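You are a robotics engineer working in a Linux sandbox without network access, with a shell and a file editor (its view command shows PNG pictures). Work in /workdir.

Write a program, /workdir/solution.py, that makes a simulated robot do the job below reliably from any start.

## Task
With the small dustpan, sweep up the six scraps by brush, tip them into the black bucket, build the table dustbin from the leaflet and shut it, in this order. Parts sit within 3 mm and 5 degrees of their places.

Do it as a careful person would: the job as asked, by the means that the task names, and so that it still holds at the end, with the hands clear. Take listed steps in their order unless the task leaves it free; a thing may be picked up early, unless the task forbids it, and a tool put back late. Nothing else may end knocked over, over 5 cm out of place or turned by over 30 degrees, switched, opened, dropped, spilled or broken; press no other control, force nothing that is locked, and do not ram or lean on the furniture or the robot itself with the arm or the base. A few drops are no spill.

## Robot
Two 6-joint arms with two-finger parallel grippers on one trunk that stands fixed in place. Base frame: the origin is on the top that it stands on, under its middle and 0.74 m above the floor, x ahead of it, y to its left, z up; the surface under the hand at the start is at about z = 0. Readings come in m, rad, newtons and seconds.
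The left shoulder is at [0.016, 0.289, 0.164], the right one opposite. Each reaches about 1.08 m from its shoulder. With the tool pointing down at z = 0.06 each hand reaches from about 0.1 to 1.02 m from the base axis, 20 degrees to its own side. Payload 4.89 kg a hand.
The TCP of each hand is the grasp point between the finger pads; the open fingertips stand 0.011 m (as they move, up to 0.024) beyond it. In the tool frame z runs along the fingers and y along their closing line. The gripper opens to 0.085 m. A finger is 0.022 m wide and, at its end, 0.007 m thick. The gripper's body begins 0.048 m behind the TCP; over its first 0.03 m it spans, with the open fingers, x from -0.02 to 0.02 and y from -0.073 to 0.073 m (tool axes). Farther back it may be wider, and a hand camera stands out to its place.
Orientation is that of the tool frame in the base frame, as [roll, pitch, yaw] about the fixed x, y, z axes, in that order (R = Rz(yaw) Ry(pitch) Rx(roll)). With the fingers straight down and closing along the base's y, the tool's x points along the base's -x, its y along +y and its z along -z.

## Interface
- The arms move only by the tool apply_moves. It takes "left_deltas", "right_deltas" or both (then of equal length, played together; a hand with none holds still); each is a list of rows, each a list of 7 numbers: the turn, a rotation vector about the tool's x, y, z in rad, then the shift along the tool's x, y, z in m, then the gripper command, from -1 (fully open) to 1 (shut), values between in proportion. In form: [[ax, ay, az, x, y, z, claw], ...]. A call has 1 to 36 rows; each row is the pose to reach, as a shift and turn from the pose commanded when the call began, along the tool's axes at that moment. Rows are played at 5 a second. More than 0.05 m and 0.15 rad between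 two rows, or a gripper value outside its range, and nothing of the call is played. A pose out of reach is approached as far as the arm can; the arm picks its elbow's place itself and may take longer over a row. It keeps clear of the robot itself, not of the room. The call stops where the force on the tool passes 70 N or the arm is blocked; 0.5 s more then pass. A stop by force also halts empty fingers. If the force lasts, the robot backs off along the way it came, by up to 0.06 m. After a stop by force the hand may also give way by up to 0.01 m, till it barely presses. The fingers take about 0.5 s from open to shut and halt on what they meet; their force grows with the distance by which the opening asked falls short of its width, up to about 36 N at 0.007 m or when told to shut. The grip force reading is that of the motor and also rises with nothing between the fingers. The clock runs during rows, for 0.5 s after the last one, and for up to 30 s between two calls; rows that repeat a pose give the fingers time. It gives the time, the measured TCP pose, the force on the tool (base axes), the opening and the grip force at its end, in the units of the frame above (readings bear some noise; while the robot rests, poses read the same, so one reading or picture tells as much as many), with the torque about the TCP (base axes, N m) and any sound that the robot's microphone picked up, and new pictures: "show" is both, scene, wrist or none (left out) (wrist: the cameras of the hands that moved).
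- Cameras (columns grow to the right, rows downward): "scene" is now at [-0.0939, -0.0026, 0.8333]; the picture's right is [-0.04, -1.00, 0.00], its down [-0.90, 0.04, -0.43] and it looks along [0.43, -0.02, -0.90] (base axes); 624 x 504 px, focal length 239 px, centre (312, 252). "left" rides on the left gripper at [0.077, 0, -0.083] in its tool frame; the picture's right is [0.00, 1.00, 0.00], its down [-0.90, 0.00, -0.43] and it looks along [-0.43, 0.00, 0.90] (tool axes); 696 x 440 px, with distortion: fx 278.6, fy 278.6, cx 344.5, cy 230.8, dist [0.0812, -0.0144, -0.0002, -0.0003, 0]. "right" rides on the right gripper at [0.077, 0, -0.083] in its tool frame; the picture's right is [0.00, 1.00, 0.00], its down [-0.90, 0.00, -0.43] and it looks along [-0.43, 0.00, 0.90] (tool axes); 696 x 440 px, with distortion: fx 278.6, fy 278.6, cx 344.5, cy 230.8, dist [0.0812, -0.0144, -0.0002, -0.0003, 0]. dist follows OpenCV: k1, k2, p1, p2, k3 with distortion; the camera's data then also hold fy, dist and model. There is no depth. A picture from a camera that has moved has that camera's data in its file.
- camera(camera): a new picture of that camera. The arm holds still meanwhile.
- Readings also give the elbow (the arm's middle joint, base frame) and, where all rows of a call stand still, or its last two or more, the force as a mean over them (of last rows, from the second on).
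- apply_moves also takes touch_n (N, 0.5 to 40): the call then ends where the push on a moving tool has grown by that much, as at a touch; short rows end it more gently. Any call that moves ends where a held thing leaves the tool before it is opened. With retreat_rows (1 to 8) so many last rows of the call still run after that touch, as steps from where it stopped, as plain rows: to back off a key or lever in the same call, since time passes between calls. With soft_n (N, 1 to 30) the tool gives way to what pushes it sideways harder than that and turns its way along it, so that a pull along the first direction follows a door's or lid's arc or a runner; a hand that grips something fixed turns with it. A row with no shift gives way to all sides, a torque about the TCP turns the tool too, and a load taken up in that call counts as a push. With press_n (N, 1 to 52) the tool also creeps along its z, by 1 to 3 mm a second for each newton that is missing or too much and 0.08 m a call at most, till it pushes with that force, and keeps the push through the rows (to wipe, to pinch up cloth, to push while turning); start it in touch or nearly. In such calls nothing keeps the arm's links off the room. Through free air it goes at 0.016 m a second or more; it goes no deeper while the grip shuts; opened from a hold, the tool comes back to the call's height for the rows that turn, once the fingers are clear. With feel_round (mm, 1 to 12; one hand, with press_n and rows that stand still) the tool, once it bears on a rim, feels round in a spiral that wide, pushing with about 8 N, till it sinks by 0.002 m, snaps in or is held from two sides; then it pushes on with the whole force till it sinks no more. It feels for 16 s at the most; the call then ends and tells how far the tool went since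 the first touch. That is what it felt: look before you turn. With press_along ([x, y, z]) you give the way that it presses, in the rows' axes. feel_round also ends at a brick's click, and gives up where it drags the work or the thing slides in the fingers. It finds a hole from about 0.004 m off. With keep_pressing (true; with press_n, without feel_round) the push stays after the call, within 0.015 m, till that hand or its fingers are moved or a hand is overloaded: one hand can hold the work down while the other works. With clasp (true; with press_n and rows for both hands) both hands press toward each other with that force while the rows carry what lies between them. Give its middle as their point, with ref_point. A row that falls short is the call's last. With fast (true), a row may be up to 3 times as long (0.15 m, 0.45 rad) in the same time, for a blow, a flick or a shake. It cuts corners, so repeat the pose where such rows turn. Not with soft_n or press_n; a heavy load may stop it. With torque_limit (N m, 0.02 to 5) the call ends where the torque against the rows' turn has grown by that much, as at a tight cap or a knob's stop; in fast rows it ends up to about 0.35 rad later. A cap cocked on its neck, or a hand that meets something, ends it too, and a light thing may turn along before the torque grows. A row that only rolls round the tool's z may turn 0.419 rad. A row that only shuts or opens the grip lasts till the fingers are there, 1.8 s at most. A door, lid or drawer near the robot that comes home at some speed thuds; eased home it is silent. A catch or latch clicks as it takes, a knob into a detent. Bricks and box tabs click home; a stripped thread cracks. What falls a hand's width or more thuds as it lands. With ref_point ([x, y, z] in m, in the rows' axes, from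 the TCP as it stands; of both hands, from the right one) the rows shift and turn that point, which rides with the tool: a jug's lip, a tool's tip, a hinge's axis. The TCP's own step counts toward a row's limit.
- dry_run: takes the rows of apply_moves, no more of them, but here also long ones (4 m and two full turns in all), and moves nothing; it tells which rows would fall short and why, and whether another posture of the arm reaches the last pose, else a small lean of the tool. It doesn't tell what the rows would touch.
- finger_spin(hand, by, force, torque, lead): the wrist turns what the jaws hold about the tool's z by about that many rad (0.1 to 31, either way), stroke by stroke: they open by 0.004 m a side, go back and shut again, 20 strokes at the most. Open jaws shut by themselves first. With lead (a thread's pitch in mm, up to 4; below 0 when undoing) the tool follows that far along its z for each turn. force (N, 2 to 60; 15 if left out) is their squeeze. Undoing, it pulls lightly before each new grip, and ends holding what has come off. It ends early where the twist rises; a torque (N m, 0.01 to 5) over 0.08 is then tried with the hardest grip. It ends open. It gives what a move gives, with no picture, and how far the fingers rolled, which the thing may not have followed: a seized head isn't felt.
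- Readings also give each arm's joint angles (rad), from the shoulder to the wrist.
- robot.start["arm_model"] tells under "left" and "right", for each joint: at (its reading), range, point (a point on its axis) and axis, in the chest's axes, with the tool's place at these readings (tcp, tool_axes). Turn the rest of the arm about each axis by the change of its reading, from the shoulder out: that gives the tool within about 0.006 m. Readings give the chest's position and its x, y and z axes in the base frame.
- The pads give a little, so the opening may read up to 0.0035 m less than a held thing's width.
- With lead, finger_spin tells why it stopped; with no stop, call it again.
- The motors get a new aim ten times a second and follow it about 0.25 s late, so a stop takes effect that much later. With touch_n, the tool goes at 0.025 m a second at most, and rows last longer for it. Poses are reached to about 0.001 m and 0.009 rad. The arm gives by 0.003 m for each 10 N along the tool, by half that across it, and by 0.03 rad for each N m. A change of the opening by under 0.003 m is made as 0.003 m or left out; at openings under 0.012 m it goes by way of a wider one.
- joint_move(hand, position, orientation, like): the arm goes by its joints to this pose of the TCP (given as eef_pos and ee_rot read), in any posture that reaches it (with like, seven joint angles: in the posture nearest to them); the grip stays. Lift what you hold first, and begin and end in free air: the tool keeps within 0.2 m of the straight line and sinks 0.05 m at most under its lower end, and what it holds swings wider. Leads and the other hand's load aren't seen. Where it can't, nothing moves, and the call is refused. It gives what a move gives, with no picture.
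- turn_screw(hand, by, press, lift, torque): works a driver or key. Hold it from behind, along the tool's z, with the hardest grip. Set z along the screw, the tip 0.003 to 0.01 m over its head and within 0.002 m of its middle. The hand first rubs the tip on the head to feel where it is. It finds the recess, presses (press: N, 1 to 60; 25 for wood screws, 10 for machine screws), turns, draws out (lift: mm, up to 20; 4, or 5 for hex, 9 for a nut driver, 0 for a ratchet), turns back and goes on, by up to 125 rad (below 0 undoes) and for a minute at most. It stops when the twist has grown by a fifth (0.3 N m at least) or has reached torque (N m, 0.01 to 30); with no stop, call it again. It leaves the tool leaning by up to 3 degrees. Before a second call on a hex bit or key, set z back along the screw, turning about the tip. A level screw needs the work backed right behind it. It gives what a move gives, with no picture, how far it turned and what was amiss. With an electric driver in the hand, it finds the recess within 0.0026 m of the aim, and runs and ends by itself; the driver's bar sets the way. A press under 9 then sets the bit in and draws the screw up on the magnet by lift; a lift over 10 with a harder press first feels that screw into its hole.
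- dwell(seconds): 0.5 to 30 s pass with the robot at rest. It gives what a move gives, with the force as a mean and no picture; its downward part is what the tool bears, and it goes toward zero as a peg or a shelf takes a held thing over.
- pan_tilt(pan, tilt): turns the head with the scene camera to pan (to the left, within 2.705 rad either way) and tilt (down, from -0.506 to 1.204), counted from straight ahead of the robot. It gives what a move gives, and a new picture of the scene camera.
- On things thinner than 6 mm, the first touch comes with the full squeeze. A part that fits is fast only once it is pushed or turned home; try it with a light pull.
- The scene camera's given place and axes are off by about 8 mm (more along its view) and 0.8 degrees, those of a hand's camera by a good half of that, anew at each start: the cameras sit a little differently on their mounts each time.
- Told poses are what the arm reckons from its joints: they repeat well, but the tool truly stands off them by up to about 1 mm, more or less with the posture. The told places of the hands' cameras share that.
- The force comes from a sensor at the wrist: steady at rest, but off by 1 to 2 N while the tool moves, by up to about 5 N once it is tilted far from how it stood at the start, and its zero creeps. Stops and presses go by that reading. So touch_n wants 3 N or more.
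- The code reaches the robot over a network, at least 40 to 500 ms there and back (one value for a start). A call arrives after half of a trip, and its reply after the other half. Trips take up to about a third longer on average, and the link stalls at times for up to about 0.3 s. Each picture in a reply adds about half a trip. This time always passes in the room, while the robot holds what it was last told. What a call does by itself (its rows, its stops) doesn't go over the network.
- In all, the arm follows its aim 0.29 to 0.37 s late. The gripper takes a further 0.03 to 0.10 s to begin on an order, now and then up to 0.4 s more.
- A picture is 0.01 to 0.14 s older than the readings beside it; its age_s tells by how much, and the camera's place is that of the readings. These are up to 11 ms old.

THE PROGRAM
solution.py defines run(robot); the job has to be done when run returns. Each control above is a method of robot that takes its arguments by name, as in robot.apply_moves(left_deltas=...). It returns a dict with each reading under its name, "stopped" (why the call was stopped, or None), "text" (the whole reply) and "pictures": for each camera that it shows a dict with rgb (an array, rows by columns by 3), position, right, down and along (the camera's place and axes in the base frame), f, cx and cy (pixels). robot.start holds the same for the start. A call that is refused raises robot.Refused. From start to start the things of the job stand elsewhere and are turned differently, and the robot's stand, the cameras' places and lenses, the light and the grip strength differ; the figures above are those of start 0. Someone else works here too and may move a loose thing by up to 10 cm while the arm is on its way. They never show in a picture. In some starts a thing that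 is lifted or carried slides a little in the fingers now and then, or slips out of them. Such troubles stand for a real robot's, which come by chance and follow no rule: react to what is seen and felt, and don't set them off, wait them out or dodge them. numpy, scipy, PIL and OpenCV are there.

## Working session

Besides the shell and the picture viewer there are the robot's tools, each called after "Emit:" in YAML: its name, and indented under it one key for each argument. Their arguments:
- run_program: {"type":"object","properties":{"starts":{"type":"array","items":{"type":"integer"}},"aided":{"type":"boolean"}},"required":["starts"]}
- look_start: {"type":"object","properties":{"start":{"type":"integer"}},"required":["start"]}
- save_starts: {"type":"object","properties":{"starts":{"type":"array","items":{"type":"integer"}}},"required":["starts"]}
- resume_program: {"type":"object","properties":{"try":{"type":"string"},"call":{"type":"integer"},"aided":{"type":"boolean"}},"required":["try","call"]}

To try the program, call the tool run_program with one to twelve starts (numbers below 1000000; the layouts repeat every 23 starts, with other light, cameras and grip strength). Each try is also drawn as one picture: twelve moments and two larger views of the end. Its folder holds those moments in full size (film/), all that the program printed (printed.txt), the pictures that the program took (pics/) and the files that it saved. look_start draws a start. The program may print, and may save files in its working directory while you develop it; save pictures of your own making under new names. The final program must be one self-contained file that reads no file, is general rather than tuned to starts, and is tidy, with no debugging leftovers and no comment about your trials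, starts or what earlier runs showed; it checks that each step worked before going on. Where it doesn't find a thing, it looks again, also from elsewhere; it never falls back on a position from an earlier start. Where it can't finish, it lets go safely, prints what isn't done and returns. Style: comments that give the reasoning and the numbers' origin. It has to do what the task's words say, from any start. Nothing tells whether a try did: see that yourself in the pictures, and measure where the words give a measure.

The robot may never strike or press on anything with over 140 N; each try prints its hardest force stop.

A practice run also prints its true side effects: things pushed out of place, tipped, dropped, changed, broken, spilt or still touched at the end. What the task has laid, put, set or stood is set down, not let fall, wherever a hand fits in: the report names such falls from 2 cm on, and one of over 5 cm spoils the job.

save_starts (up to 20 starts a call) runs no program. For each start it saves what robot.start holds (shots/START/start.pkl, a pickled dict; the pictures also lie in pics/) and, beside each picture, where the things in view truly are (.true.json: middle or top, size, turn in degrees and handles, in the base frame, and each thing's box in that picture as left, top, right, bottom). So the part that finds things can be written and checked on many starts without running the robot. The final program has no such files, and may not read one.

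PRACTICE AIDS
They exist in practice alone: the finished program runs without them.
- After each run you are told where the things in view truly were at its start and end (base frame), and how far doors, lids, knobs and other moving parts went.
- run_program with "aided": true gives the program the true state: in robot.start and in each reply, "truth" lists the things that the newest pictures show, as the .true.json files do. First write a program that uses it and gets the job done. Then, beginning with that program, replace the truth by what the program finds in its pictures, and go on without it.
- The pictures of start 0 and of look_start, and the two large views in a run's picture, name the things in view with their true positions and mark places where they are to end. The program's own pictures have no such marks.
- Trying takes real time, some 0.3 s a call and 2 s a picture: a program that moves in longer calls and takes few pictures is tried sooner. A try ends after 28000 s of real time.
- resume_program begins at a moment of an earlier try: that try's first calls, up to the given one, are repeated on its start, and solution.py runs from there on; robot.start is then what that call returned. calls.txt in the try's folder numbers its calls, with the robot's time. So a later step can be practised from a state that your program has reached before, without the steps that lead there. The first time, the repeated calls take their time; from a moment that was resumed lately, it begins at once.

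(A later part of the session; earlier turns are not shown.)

```bash
cd /workdir; cat src/0*.py src/10_geometry.py src/20_body.py src/30_rig.py
```

```text
import collections
import contextlib
import functools
import itertools
import math

import cv2
import numpy as np
from scipy import fft, ndimage, optimize
from scipy.spatial.transform import Rotation

HANDS = ("left", "right")
OTHER = {"left": "right", "right": "left"}
MM = 0.001
DEG = math.pi / 180
FLIPS = (0, math.pi)
RANDOM = np.random.default_rng(0)


class Trouble(Exception):
    """A step did not work out; the text says what was seen or felt."""


class NoWay(Trouble):
    """No motion was found for a step, and none was begun."""


class Stuck(Exception):
    """Trying again would not help."""


# ---------------------------------------------------------------------------------------
# Geometry. A pose is a 4 x 4 matrix; lengths are in metres and angles in radians.
# ---------------------------------------------------------------------------------------

def shift(x=0.0, y=0.0, z=0.0):
    pose = np.eye(4)
    pose[:3, 3] = x, y, z
    return pose


def turn(x=0.0, y=0.0, z=0.0):
    """The turn with this rotation vector."""
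    pose = np.eye(4)
    pose[:3, :3] = cv2.Rodrigues(np.array([x, y, z], float))[0]
    return pose


def flat(x, y, yaw, z=0.0):
    return shift(x, y, z) @ turn(z=yaw)


def nudge(six):
    """A small motion, given as a shift and a rotation vector."""
    return shift(*six[:3]) @ turn(*six[3:])


def inverse(pose):
    return np.linalg.inv(pose)


def apply(pose, points):
    return np.asarray(points) @ pose[:3, :3].T + pose[:3, 3]


def rotvec(pose):
    return Rotation.from_matrix(pose[..., :3, :3]).as_rotvec()


def yaw_of(pose):
    return math.atan2(pose[1, 0] - pose[0, 1], pose[0, 0] + pose[1, 1])


def tilt_of(pose):
    return math.acos(np.clip(pose[2, 2], -1, 1))


def wrap(angle, period=2 * math.pi):
    return (angle + period / 2) % period - period / 2


def apart(a, b):
    """The distance and the angle between two poses."""
    return np.linalg.norm(a[:3, 3] - b[:3, 3]), np.linalg.norm(rotvec(inverse(a) @ b))


def line(a, b, step=0.02, angle_step=0.1):
    """Poses on the straight way from a (left out) to b."""
    distance, angle = apart(a, b)
    count = max(1, math.ceil(max(distance / step, angle / angle_step) - 1e-9))
    part = np.arange(1, count + 1)[:, None] / count
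    poses = np.tile(np.eye(4), (count, 1, 1))
    poses[:, :3, :3] = a[:3, :3] @ Rotation.from_rotvec(part * rotvec(inverse(a) @ b)).as_matrix()
    poses[:, :3, 3] = a[:3, 3] + part * (b[:3, 3] - a[:3, 3])
    return poses


def raised(pose, height):
    """The pose, lifted to this height if it is lower."""
    return shift(z=max(height - pose[2, 3], 0)) @ pose


def lines(poses, step=0.02, angle_step=0.1):
    return np.concatenate([line(a, b, step, angle_step) for a, b in zip(poses, poses[1:])])


def dot(a, b):
    return (a * b).sum(-1)


def norm(a):
    return np.sqrt(dot(a, a))


DOWN = np.diag([-1.0, 1.0, -1.0, 1.0])   # fingers down, closing along y, camera toward -x


# ---------------------------------------------------------------------------------------
# The robot's body. The link lengths are those of robot.start["arm_model"]; the left arm is
# the mirror image of the right one. The robot keeps clear only of itself, so the arms are
# modelled as chains of balls to keep them off the room and the things.
# ---------------------------------------------------------------------------------------

MIRROR = {"left": np.array([1.0, -1.0, 1.0]), "right": np.ones(3)}
SHOULDER = np.array([0.06, -0.42, 0.1638])
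UPPER_ARM, FOREARM, SIDE_STEP, WRIST_LINK, HAND_LENGTH = 0.425, 0.392, 0.134, 0.1, 0.242
# Joint ranges less a reserve. The elbow is stopped by the upper arm at 2.78 rad, and both it
# and the fifth joint are kept off their stretched positions, where the arm is hard to steer.
JOINT_LOW = np.array([-2.9, -1.55, 0.45, -1.05, 0.35, -2.98])
JOINT_HIGH = np.array([2.9, 1.85, 2.75, 4.65, 2.79, 2.98])
FULL_GAP = 0.085
UP = np.array([0.0, 0.0, 1.0])


def tip_reach(gap):
    """How far the fingertips stand beyond the TCP. The fingers swing on 57 mm links, from
    11 mm when open to 24 mm when shut."""
    return np.sqrt(0.0571 ** 2 - (gap / 2 - 0.0049) ** 2) - 0.0325


def joints(hand, poses):
    """Joint angles for tool poses (elbow up), and how far each lies inside the ranges."""
    x, z = poses[:, :3, 0] * MIRROR[hand], poses[:, :3, 2] * MIRROR[hand]
    wrist = poses[:, :3, 3] * MIRROR[hand] - HAND_LENGTH * z - SHOULDER
    radius = np.maximum(np.hypot(wrist[:, 0], wrist[:, 1]), SIDE_STEP)
    q1 = np.arctan2(wrist[:, 1], wrist[:, 0]) - np.arcsin(SIDE_STEP / radius)
    ahead = np.stack([np.cos(q1), np.sin(q1), 0 * q1], 1)
    inward = np.cross(UP, ahead)
    link = np.cross(z, inward)
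    q5 = np.arctan2(norm(link), dot(z, inward))
    link /= norm(link)[:, None] + 1e-12
    out, high = dot(wrist - WRIST_LINK * link, ahead), (wrist - WRIST_LINK * link)[:, 2]
    cosine = (out ** 2 + high ** 2 - UPPER_ARM ** 2 - FOREARM ** 2) / (2 * UPPER_ARM * FOREARM)
    q3 = np.arccos(np.clip(cosine, -1, 1))
    q2 = np.arctan2(out, high) - np.arctan2(FOREARM * np.sin(q3), UPPER_ARM + FOREARM * np.cos(q3))
    q4 = q2 + q3 + np.arctan2(link[:, 2], dot(link, ahead))
    q6 = np.arctan2(-dot(x, np.cross(z, link)), -dot(x, link))
    angles = np.stack([q1, q2, q3, q4, q5, q6], 1)
    reserve = np.minimum(angles - JOINT_LOW, JOINT_HIGH - angles).min(1)
    return angles, np.minimum(reserve, 10 * (radius - SIDE_STEP - 0.015))


def arm_balls(hand, poses, angles):
    """Centres (pose, ball, xyz) and radii of the balls round the arm's links, base first."""
    q1, q2, q3 = angles[:, :1], angles[:, 1:2], angles[:, 2:3]
    ahead = np.concatenate([np.cos(q1), np.sin(q1), 0 * q1], 1)
    inward = np.cross(UP, ahead)
    shoulder = SHOULDER + 0 * ahead
    elbow = shoulder + UPPER_ARM * (np.sin(q2) * ahead + np.cos(q2) * UP)
    joint4 = elbow + FOREARM * (np.sin(q2 + q3) * ahead + np.cos(q2 + q3) * UP)
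    z = poses[:, :3, 2] * MIRROR[hand]
    wrist = poses[:, :3, 3] * MIRROR[hand] - HAND_LENGTH * z
    links = ((shoulder - 0.15 * UP, shoulder + 0.02 * UP, 0.064, 4),
             (shoulder + 0.05 * inward, shoulder + 0.158 * inward, 0.06, 5),
             (shoulder + 0.138 * inward, elbow + 0.138 * inward, 0.053, 11),
             (elbow + 0.02 * inward, elbow + 0.147 * inward, 0.058, 4),
             (elbow + 0.007 * inward, joint4 + 0.007 * inward, 0.042, 10),
             (joint4 - 0.013 * inward, joint4 + 0.127 * inward, 0.043, 4),
             (joint4 + SIDE_STEP * inward, wrist, 0.043, 3),
             (wrist - 0.02 * z, wrist + 0.13 * z, 0.043, 6))
    centres = [a[:, None] + (b - a)[:, None] * np.linspace(0, 1, n)[:, None] for a, b, _, n in links]
    radii = np.concatenate([np.full(n, radius) for _, _, radius, n in links])
    return np.concatenate(centres, 1) * MIRROR[hand], radii


def finger_balls(side):
    """Rows as in HAND for one finger: its pad, 22 mm wide and 7 mm thick, and the links behind
    the pad, which bulge outward."""
    pad = [(x, 0.0035, 1, -back, 1, 0.0038) for back in (0.0035, 0.009, 0.015) for x in (-0.008, -0.003, 0.003, 0.008)]
    links = [(0.0055, 0.006, 1, -0.024, 1, 0.006), (0.0055, 0.007, 1, -0.034, 1, 0.007), (0.010, 0.009, 1, -0.046, 1, 0.009),
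             (0.007, 0.023, 1, -0.052, 1, 0.009), (0.007, 0.043, 0.4, -0.062, 0.5, 0.012), (0.007, 0.054, 0, -0.102, 1.5, 0.014)]
    return np.concatenate([pad, links, np.array(links) * (-1, 1, 1, 1, 1, 1)]) * (1, side, side, 1, 1, 1)


# Balls round the gripper's body, its camera and its fingers, in the tool frame. A row holds x,
# y and its growth with half the gap, z and its growth with the fingertips' reach, and the radius.
HAND = np.concatenate([[(0, 0, 0, -0.098, 0, 0.036), (0, 0.026, 0, -0.088, 0, 0.024), (0, -0.026, 0, -0.088, 0, 0.024),
                        (0.077, 0, 0, -0.095, 0, 0.026), (0.05, 0, 0, -0.112, 0, 0.022)], finger_balls(-1), finger_balls(1)])
NO_LOAD = np.zeros((0, 3))


def hand_balls(gaps):
    """The centres (gap, ball, xyz) of the hand's balls in the tool frame."""
    gaps = np.reshape(gaps, (-1, 1))
    return np.stack([HAND[:, 0] + 0 * gaps, HAND[:, 1] + HAND[:, 2] * gaps / 2, HAND[:, 3] + HAND[:, 4] * tip_reach(gaps)], -1)


def carried(poses, points):
    """Where points of the tool frame are (pose, point, xyz) at these poses."""
    return points @ poses[:, :3, :3].transpose(0, 2, 1) + poses[:, None, :3, 3]


def figure(hand, poses, gaps, load=NO_LOAD):
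    """An arm with its hand and the points of its load, as balls (pose, ball, x y z radius)."""
    arm, radii = arm_balls(hand, poses, joints(hand, poses)[0])
    centres = np.concatenate([arm, carried(poses, hand_balls(gaps)), carried(poses, load)], 1)
    radii = np.concatenate([radii, HAND[:, 5], np.zeros(len(load))])
    return np.dstack([centres, np.broadcast_to(radii, centres.shape[:2])]).astype("f4")


# The parts of a figure.
COLUMN, LOWER_ARM, FOREARM_BALLS, WRIST_BALLS = slice(0, 4), slice(0, 20), slice(24, 31), slice(38, 47)
ARM_BALLS, HAND_BALLS, LOAD_BALLS = slice(4, 47), slice(47, 47 + len(HAND)), slice(47 + len(HAND), None)
# The camera mast: its foot at the origin, and the pole 0.1 m behind that.
MAST = np.array([(0, 0, 0.01, 0.052), (0, 0, 0.05, 0.05), (-0.05, 0, 0.07, 0.035)]
                + [(-0.1, 0, z, 0.028) for z in np.arange(0.08, 0.85, 0.04)], "f4")


def from_feet(points):
    """How far points lie, seen from above, from the feet of the arms and of the mast."""
    feet = ((0.06, 0.42, 0.076), (0.06, -0.42, 0.076), (0, 0, 0.052))
    return np.min([norm(points[..., :2] - (x, y)) - radius for x, y, radius in feet], 0)


def ball_gaps(a, b):
    """For each pose the least gap between two sets of balls; either may be the same for all poses."""
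    p, q = a[..., :3], b[..., :3]
    square = dot(p, p)[..., :, None] + dot(q, q)[..., None, :] - 2 * p @ np.swapaxes(q, -1, -2)
    return (np.sqrt(np.maximum(square, 0)) - a[..., :, None, 3] - b[..., None, :, 3]).min((-1, -2), initial=1.0)


def swing(hand, a, b, winding=0):
    """Poses from a (left out) to b, along which the base joint turns one way only, so that
    the low shoulder sweeps no farther than it does at the ends. The tool turns about the
    vertical (winding adds full turns to that), which keeps a level load level."""
    ends = np.stack([a, b])
    q1 = joints(hand, ends)[0][:, 0]
    wrist = (ends[:, :3, 3] - HAND_LENGTH * ends[:, :3, 2]) * MIRROR[hand] - SHOULDER
    out = np.sqrt(np.maximum(dot(wrist[:, :2], wrist[:, :2]) - SIDE_STEP ** 2, 0))
    yaw = yaw_of(b @ inverse(a)) + 2 * math.pi * winding
    lean = rotvec(inverse(a) @ turn(z=-yaw) @ b)
    way = math.hypot(np.ptp(q1) * (out.max() + 0.1), norm(wrist[1] - wrist[0])) + HAND_LENGTH * norm(lean)
    count = max(2, math.ceil(max(way / 0.02, math.hypot(yaw, norm(lean)) / 0.05)))
    part = np.arange(1, count + 1) / count
    q, r, high = (v[0] + part * (v[1] - v[0]) for v in (q1, out, wrist[:, 2]))
    centre = np.stack([r * np.cos(q) - SIDE_STEP * np.sin(q), r * np.sin(q) + SIDE_STEP * np.cos(q), high], 1)
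    poses = np.tile(np.eye(4), (count, 1, 1))
    poses[:, :3, :3] = (Rotation.from_rotvec(part[:, None] * yaw * UP).as_matrix() @ a[:3, :3]
                        @ Rotation.from_rotvec(part[:, None] * lean).as_matrix())
    poses[:, :3, 3] = (centre + SHOULDER) * MIRROR[hand] + HAND_LENGTH * poses[:, :3, 2]
    poses[-1] = b
    return poses


# ---------------------------------------------------------------------------------------
# Driving the robot.
# ---------------------------------------------------------------------------------------

class Rig:
    """Moves the hands to poses in the base frame. Rows count from the pose commanded last,
    which is not told; the measured pose stands in for it, so that errors do not add up."""

    def __init__(self, robot):
        self.robot, self.reading = robot, robot.start
        self.claw = {hand: -1.0 for hand in HANDS}
        self.load = {hand: None for hand in HANDS}      # the thing that a hand holds
        self.hold = {hand: None for hand in HANDS}      # its pose in the tool frame
        self.heard = ""

    def pose(self, hand):
        pose = shift(*self.reading[hand + "_eef_pos"])
        pose[:3, :3] = Rotation.from_euler("xyz", self.reading[hand + "_ee_rot"]).as_matrix()
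        return pose

    def gap(self, hand):
        return min(max(self.reading[hand + "_finger_gap"], 0.0), FULL_GAP)

    def send(self, steps, **options):
        """One call, with the steps that each hand is to make. Returns why it stopped, or None."""
        for hand, poses in steps.items():
            rows = np.column_stack([rotvec(poses), poses[:, :3, 3], np.full(len(poses), self.claw[hand])])
            options[hand + "_deltas"] = rows.tolist()
        try:
            self.reading = self.robot.apply_moves(**options)
        except self.robot.Refused as refusal:
            raise Trouble(f"a move was refused: {refusal}") from refusal
        self.heard += " " + (self.reading.get("heard") or "")
        for hand, thing in self.load.items():
            if thing:
                thing.put(self.pose(hand) @ self.hold[hand])
        return self.reading["stopped"]

    def play(self, hand, poses, **options):
        """Plays one row a pose. Returns whether that ended at a touch which was felt for."""
        start = self.pose(hand)
        for first in range(0, len(poses), 36):
            rows = np.array(poses[first:first + 36])
            stopped = self.send({hand: inverse(start) @ rows}, **options)
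            if stopped and "as much as was asked" in stopped:
                return True
            if stopped:
                raise Trouble(f"the {hand} hand {stopped}")
            # Poses are reached to 0.009 rad, which skews the far end of a long call by some mm.
            distance, angle = apart(self.pose(hand), rows[-1])
            if distance > 0.012 or angle > 0.05:
                raise Trouble(f"the {hand} hand fell {distance:.3f} m and {angle:.2f} rad short")
            start = rows[-1]
        return False

    def follow(self, hand, path, pace=1.0):
        """Runs along a path at this share of the top speed (a row may be 0.05 m and 0.15 rad),
        with a soft start and stop. The last pose is repeated, since the arm lags by 0.37 s."""
        path = np.concatenate([self.pose(hand)[None], path])
        steps = inverse(path[:-1]) @ path[1:]
        cost = np.maximum(norm(steps[:, :3, 3]) / 0.047, norm(rotvec(steps)) / 0.14) / pace
        clock = np.concatenate([[0], np.cumsum(cost + 1e-9)])
        count = math.ceil(clock[-1]) + (2 if clock[-1] > 1.5 else 0)
        speed = np.minimum(1, np.minimum(np.arange(1, count + 1), np.arange(count, 0, -1)) / 2.5)
        rows = []
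        for at in np.cumsum(speed) / speed.sum() * clock[-1]:
            i = min(np.searchsorted(clock, at, side="right") - 1, len(steps) - 1)
            part = (at - clock[i]) / (clock[i + 1] - clock[i])
            rows.append(path[i] @ nudge(part * np.concatenate([steps[i, :3, 3], rotvec(steps[i])])))
        self.play(hand, rows + rows[-1:])

    def glide(self, hand, goal, pace=0.4):
        self.follow(hand, line(self.pose(hand), goal), pace)

    def feel(self, hand, goal, step=0.004, force=4.0):
        """Goes straight toward a pose and tells whether it touched something on the way. A stop
        comes 0.25 s late, so the last 5 mm, where a touch is likeliest, go in rows of 1 mm."""
        start = self.pose(hand)
        way = goal[:3, 3] - start[:3, 3]
        near = shift(*-way * min(0.005 / (norm(way) + 1e-9), 1)) @ goal
        return self.play(hand, np.concatenate([line(start, near, step), line(near, goal, MM)]), touch_n=force)

    def grip(self, hand, gap):
        """Asks for this opening, 0 being the hardest grip, and returns the one reached."""
        claw = float(np.clip(1 - 2 * gap / FULL_GAP, -1, 1))
        if claw != self.claw[hand]:
            self.claw[hand] = claw
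            self.send({hand: np.tile(np.eye(4), (3, 1, 1))})
        return self.gap(hand)

cat: 'src/0*.py': No such file or directory
```

```bash
cd /workdir; cat src/40_shapes.py src/41_parts.py src/50_sight.py
```

```text
# ---------------------------------------------------------------------------------------
# Shapes. One model of each thing serves both to keep clear of it and to find it in pictures.
# ---------------------------------------------------------------------------------------

class Prism:
    """A prism over a rounded rectangle, given in mm; with a wall it is a tube, and with a taper
    its foot is set in by that much. Its role is "solid", "plain" (a solid whose edges are given
    apart) or "recess" (only its upper rim counts)."""

    def __init__(self, wide, deep, low, high, x=0, y=0, corner=0, wall=0, taper=0, frame=np.eye(4), role="solid"):
        self.frame = frame @ shift(x * MM, y * MM, (low + high) / 2 * MM)
        self.half = np.array([wide, deep, high - low]) * MM / 2
        self.corner, self.wall, self.taper, self.role = corner * MM, wall * MM, taper * MM, role

    def outline(self, inset, step):
        """Points round the section, and the outward normals there."""
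        radius, (a, b) = max(self.corner - inset, 0), self.half[:2] - inset
        points, normals = [], []
        for quarter in range(4):
            c, s = math.cos(quarter * math.pi / 2), math.sin(quarter * math.pi / 2)
            side = spread(2 * (b - radius), step) * 2 * (b - radius) - (b - radius)
            arc = spread(radius * math.pi / 2, step) * math.pi / 2
            normal = np.array([(1, 0)] * len(side) + [(math.cos(t), math.sin(t)) for t in arc]).reshape(-1, 2)
            centre = np.array([(a - radius, t) for t in side] + [(a - radius, b - radius)] * len(arc)).reshape(-1, 2)
            spin = np.array([[c, s, 0], [-s, c, 0]])
            points.append((centre + radius * normal) @ spin)
            normals.append(normal @ spin)
            a, b = b, a
        return np.concatenate(points), np.concatenate(normals)

    def skin(self, step):
        """Points on the sides, with the corners among them."""
        rings = []
        for z in np.linspace(-1, 1, 2 + int(self.half[2] / 0.015)):
            inset = self.taper * (1 - z) / 2
            reach = self.half[:2] - inset - (1 - math.sqrt(0.5)) * max(self.corner - inset, 0)
            corners = [(x * reach[0], y * reach[1], 0) for x in (-1, 1) for y in (-1, 1)]
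            rings.append(np.concatenate([self.outline(inset, step)[0], corners]) + z * self.half[2] * UP)
        return apply(self.frame, np.concatenate(rings))

    def edges(self, step):
        """Rows of a point, the edge's direction, a point that must be in free air for the
        edge to exist, and a normal if the edge is only the outline of a rounded corner."""
        rows = []
        for inset, out in ((0, 1), (self.wall, -1))[:2 if self.wall else 1]:
            for end in (1,) if self.role == "recess" else (1, -1):
                points, normals = self.outline(inset + self.taper * (end < 0), step)
                rim = points + end * self.half[2] * UP
                free = rim + (MM * UP if self.role == "recess" else 0.7 * MM * out * normals - 0.3 * MM * end * UP)
                rows.append(np.hstack([rim, np.cross(UP, normals), free, 0 * rim]))
        rounded = self.corner > 2 * MM
        for angle in np.arange(4, 360, 8) * DEG if rounded else np.arange(45, 360, 90) * DEG:
            normal = np.array([math.cos(angle), math.sin(angle), 0])
            top = np.sign(normal) * (self.half - self.corner) + self.corner * normal + self.half[2] * UP
            rise = 2 * self.half[2] * UP + self.taper * normal
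            facing = rounded * np.cross(np.cross(UP, normal), rise) / norm(rise)
            for part in spread(2 * self.half[2], step) if self.role != "recess" else ():
                point = top - part * rise
                rows.append(np.concatenate([point, rise / norm(rise), point + 0.7 * MM * normal, facing])[None])
        rows = np.concatenate(rows).reshape(-1, 4, 3) @ self.frame[:3, :3].T
        rows[:, ::2] += self.frame[:3, 3]
        return rows


def spread(length, step):
    """Even fractions along a length, about a step apart."""
    count = round(length / step)
    return (np.arange(count) + 0.5) / max(count, 1)


class Shape:
    """A union of prisms. Strokes are further edges, as lists of corner points in mm."""

    def __init__(self, prisms, strokes=(), step=0.004):
        solids = [prism for prism in prisms if prism.role != "recess"]
        into = inverse(np.array([prism.frame for prism in solids]))
        self.axes = into[:, :3, :3].transpose(2, 1, 0).reshape(3, -1).astype("f4")
        self.origins = into[:, :3, 3].T.astype("f4")
        self.half = np.array([prism.half for prism in solids], "f4").T
        self.corner = np.array([prism.corner for prism in solids], "f4")
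        self.wall = np.array([prism.wall or 9.0 for prism in solids], "f4")
        self.slope = np.array([prism.taper / prism.half[2] / 2 for prism in solids], "f4")
        self.footprints = [prism.skin(min(2 * step, 0.012)) for prism in solids]
        rows = [prism.edges(step) for prism in prisms if prism.role != "plain"]
        for stroke in strokes:
            for a, b in itertools.pairwise(np.array(stroke, float) * MM):
                rows += [[(a + t * (b - a), (b - a) / norm(b - a), UP, 0 * UP)] for t in spread(norm(b - a), step)]
        rows = np.concatenate(rows) if rows else np.zeros((0, 4, 3))
        self.points, self.tangents, _, self.normals = rows[self.distance(rows[:, 2]) > 0].transpose(1, 0, 2)
        self.skin = np.concatenate(self.footprints)
        both = np.concatenate([self.skin, self.points])
        self.low, self.high = both.min(0), both.max(0)
        self.middle = (self.low + self.high) / 2
        self.radius = norm(both - self.middle).max() + 0.003

    def distance(self, points):
        """Signed distance of points, given in the shape's frame."""
        local = (points.astype("f4") @ self.axes).reshape(len(points), 3, len(self.wall)) + self.origins
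        x, y, z = (np.abs(local) - self.half).transpose(1, 0, 2)
        inset = self.slope * np.clip(self.half[2] - local[:, 2], 0, 2 * self.half[2])
        across = outside(x + self.corner, y + self.corner) - self.corner + inset
        return outside(np.maximum(across, -self.wall - across), z).min(1)


def outside(a, b):
    """Signed distance from the corner a <= 0, b <= 0."""
    return np.sqrt(np.maximum(a, 0) ** 2 + np.maximum(b, 0) ** 2) + np.minimum(np.maximum(a, b), 0)


def mirrored(stroke):
    return [stroke, [(-x, y, z) for x, y, z in stroke]]


# The parts, measured in close pictures. Each has its origin in the middle of its foot.
POCKET = 38.25      # from the plinth's middle to that of a roll's pocket, in mm
PLINTH = Shape([Prism(130, 110, 0, 12, corner=22), Prism(120, 100, 12, 22, corner=17, wall=4, taper=-1),
                Prism(112, 80, 12, 20.5, role="recess"), Prism(30, 30, 12, 20.5, corner=15, role="recess"),
                Prism(49, 80, 12, 20.5, role="plain")]
               + [prism for side in (-1, 1) for prism in (
                   Prism(27.5, 62, 12, 20.5, x=side * POCKET, role="recess"),
                   Prism(112, 9, 12, 20.5, y=side * 35.5, role="plain"), Prism(4, 80, 12, 20.5, x=side * 54, role="plain"))])
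LYING = shift(z=0.0125) @ turn(x=math.pi / 2)
ROLL = Shape([Prism(25, 25, -30, 30, corner=12.5, frame=LYING),
              Prism(25, 25, -12, 12, corner=12.5, frame=LYING)], step=0.002)
POD = Shape([Prism(28, 28, 0.5, 23.4, corner=14, taper=0.5)], step=0.002)
SHELL = Shape([Prism(130, 110, 0, 138, corner=22, wall=3), Prism(137, 117, 124, 128, corner=25, wall=4),
               Prism(126, 106, 30, 34, corner=20, wall=12)], step=0.006)
BUCKET = Shape([Prism(118, 98, 0, 114, corner=17, wall=3, taper=5), Prism(106, 86, 0, 3, corner=10, role="plain"),
                Prism(104, 84, 0, 3, corner=9, role="recess")], step=0.006)
HOOP = Shape([Prism(128.5, 108.5, 0, 12, corner=22, wall=4.2)])
# The collar's hinge is on its +y side. The tenons are named after the clips that go on them,
# as the leaflet's view from the front has them; a clip's +x points away from the bin.
TENONS = {"hook": flat(-0.084, 0, math.pi), "comb": flat(0.084, 0, 0), "label": flat(0, -0.076, -math.pi / 2)}
COLLAR = Shape([Prism(138, 118, 0, 26, corner=25, wall=3), Prism(134, 114, 26, 30, corner=23, wall=13, taper=-2)]
               + [Prism(26, 35, 2, 5, x=-4, frame=frame) for frame in TENONS.values()]
               + [Prism(3.5, 16, 5, 20.5, taper=-1, frame=frame) for frame in TENONS.values()]
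               + [Prism(12, 8, 30, 36, x=x, y=54, role="plain") for x in (-36, 36)])
HINGE = shift(0, 0.054, 0.032)
LID_OPEN = 95.5 * DEG
LID = Shape([Prism(124, 101, -2, 1, y=-52.5, corner=18), Prism(36, 18, -2, 1, y=-112)], step=0.006)
CLIP = [Prism(14, 30, 0, 22), Prism(8.5, 20, -1, 0, frame=turn(x=math.pi), role="recess")]     # with its slot
COMB = Shape(CLIP + [Prism(15, 2.8, 13.5, 21.5, x=14.5, y=y) for y in np.linspace(-13.5, 13.5, 6)], step=0.002)
HOOK = Shape(CLIP + [Prism(17, 5, 13.5, 17, x=15.5, y=y) for y in (-11, 11)]
             + [Prism(4, 5, 17, 24, x=22, y=y) for y in (-11, 11)], step=0.002)
LABEL = Shape(CLIP + [Prism(2.6, 42, 2, 22, x=8.3)], [[(-7, -15, 16.5), (-7, 15, 16.5)]], step=0.002)
# The dustpan's origin is the middle of its lip, and its handle points along +y.
SLOPE = shift(0, 0.055, 0.034) @ turn(x=math.atan2(28, 52))
PAN = Shape([Prism(110, 81, 0, 3, y=60.5, role="plain"), Prism(110, 3, 0, 40, y=99.5, role="plain"),
             Prism(110, 20, -0.5, 0, y=10.5, frame=turn(x=0.14), role="plain"), Prism(17.5, 68, 25.5, 38, y=135, corner=2)]
            + [prism for x in (-53.5, 53.5) for prism in (
                Prism(3, 46, 0, 35, x=x, y=78, role="plain"), Prism(3, 27, 0, 20, x=x, y=42, role="plain"),
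                Prism(3, 57, -6, 0, x=x, y=-28.5, frame=SLOPE, role="plain"))],
            mirrored([(0, 0, 0), (55, 0, 0), (55, 101, 0), (0, 101, 0)])
            + mirrored([(55, 3, 6), (55, 55, 34), (55, 101, 40), (0, 101, 40)])
            + mirrored([(52, 3, 6), (52, 55, 34), (52, 98, 40), (0, 98, 40)])
            + mirrored([(0, 20, 3), (52, 20, 3), (52, 98, 3), (0, 98, 3)])
            + mirrored([(55, 101, 0), (55, 101, 40)]))
BRUSH = Shape([Prism(84, 33.5, 31, 51.5, corner=4), Prism(77, 28, 0, 31, taper=1)], step=0.003)
SCRAP = Shape([Prism(22, 22, 0, 13, corner=11)])
# The table has walls 20 mm behind its far and left edges.
TABLE = Shape([Prism(800, 1300, -20, 0, role="recess"), Prism(200, 1600, 0, 1000, x=515, role="plain"),
               Prism(1200, 200, 0, 1000, y=765, role="plain")], step=0.012)
# The leaflet stands like a tent, with its printed side toward -x.
LEAFLET = Shape([Prism(20, 420, -280, 0, x=side * -10, frame=shift(z=0.265) @ turn(y=-side * 0.345), role="plain")
                 for side in (-1, 1)] + [Prism(204, 440, -3, -2, role="plain")],
                [[(-96, -210, 0), (-96, 210, 0), (0, 210, 265), (0, -210, 265), (-96, -210, 0)]], step=0.008)


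def gripper_shape(gap):
    """What the hand's own camera sees of the fingers: the pads and the links behind them."""
    tip, face = tip_reach(gap) / MM, gap / 2 / MM
    return Shape([Prism(wide, deep, tip - back, tip - front, y=side * (face + off + deep / 2), role="plain")
                  for side in (-1, 1) for wide, deep, back, front, off in
                  ((23, 8.5, 39, -0.5, -0.3), (18, 12, 45, 4, 4), (30, 22, 70, 30, 3), (42, 50, 100, 42, 6))])


# ---------------------------------------------------------------------------------------
# Things and pictures.
# ---------------------------------------------------------------------------------------

class Thing:
    """A shape at a pose. Riders are the things that move with it."""

    def __init__(self, name, shape, pose=None):
        self.name, self.shape, self.pose = name, shape, pose
        self.riders = []
        self.loose = name in KINDS      # it lies about and may be moved, by the robot or by someone else

    def group(self):
        return [self] + [thing for rider in self.riders for thing in rider.group()]

    def move(self, motion):
        for thing in self.group():
            thing.pose = motion @ thing.pose

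    def put(self, pose):
        if self.pose is None:
            self.pose = np.eye(4)
        self.move(pose @ inverse(self.pose))

    def middle(self):
        return apply(self.pose, self.shape.middle)

    def lowest(self):
        return apply(self.pose, self.shape.skin)[:, 2].min()

    def twin(self, pose=None):
        """A copy without riders, which stays where it is put."""
        return Thing(self.name, self.shape, (self.pose if pose is None else pose).copy())

    def points(self):
        """Points about 10 mm apart all over the thing and its riders."""
        points = np.concatenate([apply(thing.pose, thing.shape.skin) for thing in self.group()])
        own = apply(inverse(self.pose), points)
        return points[np.unique(np.rint(own / 0.008), axis=0, return_index=True)[1]]

    def distance(self, points):
        return self.shape.distance(apply(inverse(self.pose), points))

    def room(self, points):
        """How far points lie, seen from above, from the box round the thing."""
        corners = apply(self.pose, self.shape.skin)[:, :2] @ turn(z=yaw_of(self.pose))[:2, :2]
        middle, half = (corners.max(0) + corners.min(0)) / 2, np.ptp(corners, axis=0) / 2
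        return outside(*np.moveaxis(np.abs(points[..., :2] @ turn(z=yaw_of(self.pose))[:2, :2] - middle) - half, -1, 0))


def distance_to(things, points, within):
    """Distance of points (..., xyz) from the nearest thing, exact up to the given distance."""
    flat_points = points.reshape(-1, 3)
    least = np.full(len(flat_points), within, "f4")
    for thing in things:
        local = (flat_points - thing.pose[:3, 3]) @ thing.pose[:3, :3]
        near = np.flatnonzero(((local > thing.shape.low - within) & (local < thing.shape.high + within)).all(1))
        if len(near):
            least[near] = np.minimum(least[near], thing.shape.distance(local[near]))
    return least.reshape(points.shape[:-1])


def hidden(points, eye, things):
    """Which of the points the things hide from an eye; found by stepping along the rays."""
    length = norm(eye - points)
    rays = (eye - points) / length[:, None]
    result = np.zeros(len(points), bool)
    for thing in things:
        along = dot(thing.middle() - points, rays)
        chord = np.sqrt(np.maximum(thing.shape.radius ** 2 - dot(thing.middle() - points, thing.middle() - points) + along ** 2, 0))
        at, end = np.maximum(along - chord, 1.2 * MM), np.minimum(along + chord, length)
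        start, way = apply(inverse(thing.pose), points), rays @ thing.pose[:3, :3]
        for count in range(30):
            live = np.flatnonzero((at < end) & ~result)
            if not len(live):
                break
            gap = thing.shape.distance(start[live] + at[live, None] * way[live])
            result[live] = gap < -0.05 * MM
            at[live] += np.maximum(gap, min(0.6 + 0.3 * count, 2.5) * MM)
    return result


def shaded(points, eye, balls):
    """Which of the points the balls (x, y, z, radius) hide from an eye."""
    length, centres = norm(points - eye)[:, None], balls[:, :3] - eye
    along = (points - eye) @ centres.T / length
    return ((dot(centres, centres) - along ** 2 < balls[:, 3] ** 2) & (along > 0) & (along < length)).any(1)


class View:
    """A picture with its camera (x right, y down, z along), the fingers in front of it and the
    balls (x, y, z, radius) round the rest of the robot."""

    def __init__(self, picture, camera, fingers, body):
        self.rgb, self.camera, self.fingers, self.body = picture["rgb"], camera, [fingers], body
        self.lens = np.array([[picture["f"], 0, picture["cx"]], [0, picture.get("fy", picture["f"]), picture["cy"]], [0, 0, 1]])
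        self.bend = np.array(picture.get("dist", [0.0] * 5), float)

    def tones(self):
        """Brightness and two colour axes as logarithms, so that shade changes only the first."""
        red, green, blue = cv2.split(np.log(cv2.GaussianBlur(self.rgb.astype("f4"), (0, 0), 0.7) + 12))
        return cv2.merge([(red + 2 * green + blue) / 4, red - green, (red + green) / 2 - blue])

    def free(self):
        """The pixels that the fingers leave free, with 8 px to spare."""
        coarse = np.stack(np.meshgrid(*(np.arange(2, size, 4) for size in self.rgb.shape[1::-1])), -1)
        far = apply(self.camera, 0.25 * self.rays(coarse))
        covered = hidden(far, self.camera[:3, 3], self.fingers).reshape(coarse.shape[:2]).astype("u1")
        return 1 - cv2.resize(cv2.dilate(covered, np.ones((5, 5))), self.rgb.shape[1::-1])

    def bare(self):
        """The free pixels that show no other part of the robot either."""
        coarse = np.stack(np.meshgrid(*(np.arange(2, size, 4) for size in self.rgb.shape[1::-1])), -1)
        covered = shaded(apply(self.camera, self.rays(coarse)), self.camera[:3, 3], self.body + (0, 0, 0, 0.012))
        return self.free * (1 - cv2.resize(covered.reshape(coarse.shape[:2]).astype("u1"), self.rgb.shape[1::-1]))

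    def table_tint(self):
        """Most of what lies before the robot at table height is bare table."""
        pixels = self.pixels(np.mgrid[0:0.6:0.01, -0.62:0.62:0.01, 0:1].T.reshape(-1, 3))
        columns, rows = pixels[self.inside(pixels)].astype(int).T
        return np.median(self.tones[rows, columns, 1:][self.bare[rows, columns] > 0], 0)

    def pixels(self, points):
        """Where points show; those behind the camera get a place far outside the picture."""
        x, y, z = np.moveaxis((points - self.camera[:3, 3]) @ self.camera[:3, :3], -1, 0)
        x, y = x / np.maximum(z, 1e-4), y / np.maximum(z, 1e-4)
        k1, k2, p1, p2 = self.bend[:4]
        r2 = np.minimum(x * x + y * y, 3)
        gain = 1 + k1 * r2 + k2 * r2 * r2
        bent = np.stack([x * gain + 2 * p1 * x * y + p2 * (r2 + 2 * x * x), y * gain + p1 * (r2 + 2 * y * y) + 2 * p2 * x * y], -1)
        return np.where(z[..., None] > 0.01, bent * np.diag(self.lens)[:2] + self.lens[:2, 2], -1e4)

    def inside(self, pixels, border=4):
        return ((pixels > border) & (pixels < np.array(self.rgb.shape[1::-1]) - 1 - border)).all(-1)

    def rays(self, pixels):
        """Unit directions, in the camera's frame, through these pixels."""
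        plane = cv2.undistortPoints(np.asarray(pixels, float).reshape(-1, 1, 2), self.lens, self.bend)[:, 0]
        rays = np.column_stack([plane, np.ones(len(plane))])
        return rays / norm(rays)[:, None]

    def edges(self, group, others):
        """The points and directions of the group's edges that this view can see."""
        eye, points, tangents = self.camera[:3, 3], [], []
        for thing in group:
            point, normal = apply(thing.pose, thing.shape.points), thing.shape.normals @ thing.pose[:3, :3].T
            tangent = thing.shape.tangents @ thing.pose[:3, :3].T
            across = np.cross(tangent, eye - point)
            # A rounded corner makes an edge only where the ray grazes it (its lines are 8 degrees apart).
            keep = np.abs(dot(normal, eye - point)) < math.sin(4 * DEG) * norm(across)
            keep &= self.inside(self.pixels(point)) & (norm(across) > 0.25 * norm(eye - point))
            points.append(point[keep])
            tangents.append(tangent[keep])
        points, tangents = np.concatenate(points), np.concatenate(tangents)
        seen = ~hidden(points, eye, group + [thing for thing in others if thing not in group] + self.fingers)
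        seen &= ~shaded(points, eye, self.body)
        return points[seen], tangents[seen]


def sample(image, pixels, order=cv2.INTER_LINEAR):
    return cv2.remap(image, pixels.astype("f4"), None, order, borderMode=cv2.BORDER_REPLICATE)


PROFILE_STEP = 0.5    # pixels between the samples across an edge
FAINT_EDGE = 0.025    # the change of tone a pixel that counts half: some four times the grain


def edge_profiles(view, points, tangents, frame, reach):
    """For each edge point: the picture's edges across it, as weighted peaks, and how many
    pixels the point goes across its edge with each of the frame's six motions."""
    pixels = view.pixels(points)
    along = view.pixels(points + 1e-4 * tangents) - pixels
    along /= norm(along)[:, None] + 1e-12
    across = along[:, ::-1] * [1, -1]
    slope = np.stack([dot(view.pixels(points + 1e-4 * axis) - pixels, across) / 1e-4 for axis in frame[:3, :3].T], 1)
    levers = np.hstack([slope, np.cross(apply(inverse(frame), points), slope)])
    offsets = np.arange(-reach - 2, reach + 3) * PROFILE_STEP
    spots = pixels[:, None] + offsets[:, None] * across[:, None]
    tones = sum(sample(view.tones, spots + side * along[:, None], cv2.INTER_CUBIC) for side in (-1.2, 0, 1.2)) / 3
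    change = norm(tones[:, 2:] - tones[:, :-2])
    before, here, after = change[:, :-2], change[:, 1:-1], change[:, 2:]
    weights = np.where((here > before) & (here >= after), here ** 2 / (here ** 2 + FAINT_EDGE ** 2), 0)
    places = offsets[2:-2] + PROFILE_STEP * np.clip((after - before) / (2 * (2 * here - before - after) + 1e-9), -0.5, 0.5)
    return weights, places, levers


def best_motion(weights, places, levers, doubt, search):
    """The motion, in units of doubt, that lays the most edge points on edges of the picture:
    first by drawing many and narrowing down on the best, then by least squares."""
    levers, reach, rows = levers * doubt, weights.shape[1] // 2, np.arange(len(weights))
    motion, scatter = np.zeros(6), np.eye(6)
    for _ in range(6 if search else 0):
        blur = np.clip(0.3 * np.sqrt(np.mean(dot(levers @ scatter, levers @ scatter))), 0.6, 3.0)
        bell = -0.5 * (np.arange(-int(4 * blur), int(4 * blur) + 1)[None] * PROFILE_STEP / blur) ** 2
        worth = np.exp(ndimage.grey_dilation(np.log(weights + 1e-3), structure=bell, mode="nearest"))
        worth -= worth.mean(1, keepdims=True)
        worth[:, [0, -1]] = 0
        drawn = motion + RANDOM.standard_normal((400, 6)) @ scatter.T
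        drawn[0] = motion
        some = rows[::1 + len(rows) // 500]
        column = np.clip(np.rint(drawn @ levers[some].T / PROFILE_STEP).astype(int) + reach, 0, 2 * reach)
        order = np.argsort(0.003 * dot(drawn, drawn) - worth[some, column].mean(1))
        motion, elite = drawn[order[0]], drawn[order[:30]] - drawn[order[0]]
        scatter = np.linalg.cholesky(elite.T @ elite / len(elite) + 1e-6 * np.eye(6))
    for blur in (1.0, 0.8, 0.7, 0.6, 0.6):
        misses = places - (levers @ motion)[:, None]
        support = weights * np.exp(-0.5 * (misses / blur) ** 2)
        nearest = support.argmax(1)
        weight, miss = support[rows, nearest], misses[rows, nearest]
        # Neighbouring points err alike, so that ten of them count as one reading good to 0.5 px.
        normal = 0.4 * levers.T @ (weight[:, None] * levers) + np.eye(6)
        motion = motion + np.linalg.solve(normal, 0.4 * levers.T @ (weight * miss) - motion)
    return motion * doubt, weight


def fit(thing, views, others, doubt, frame=None, rounds=3):
    """Moves a thing, with its riders, to where its edges lie on those of the pictures. The doubt
    tells how far off it may be along and about the frame's axes (upright at its middle, if
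    none is given). Returns the share of its visible edges that were met, and their count."""
    frame = shift(*thing.middle()) if frame is None else frame
    doubt, share, count = np.array(doubt, float), 0.0, 0
    for number in range(rounds):
        seen = [(view, *view.edges(thing.group(), others)) for view in views]
        seen = [entry for entry in seen if len(entry[1]) > 5]
        if not seen:
            return 0.0, 0
        nearest = min(norm(view.camera[:3, 3] - points).min() for view, points, _ in seen)
        swing_px = 280 / nearest * (doubt[:3].max() + thing.shape.radius * doubt[3:].max())
        reach = int(np.clip(2 * swing_px, 4, 40) / PROFILE_STEP)
        found = [edge_profiles(view, points, tangents, frame, reach) for view, points, tangents in seen]
        motion, weight = best_motion(*(np.concatenate(part) for part in zip(*found)), doubt, search=number < 2)
        thing.move(frame @ nudge(motion) @ inverse(frame))
        frame = frame @ nudge(motion)
        doubt, share, count = doubt * 0.4, weight.mean(), len(weight)
    return share, count
```

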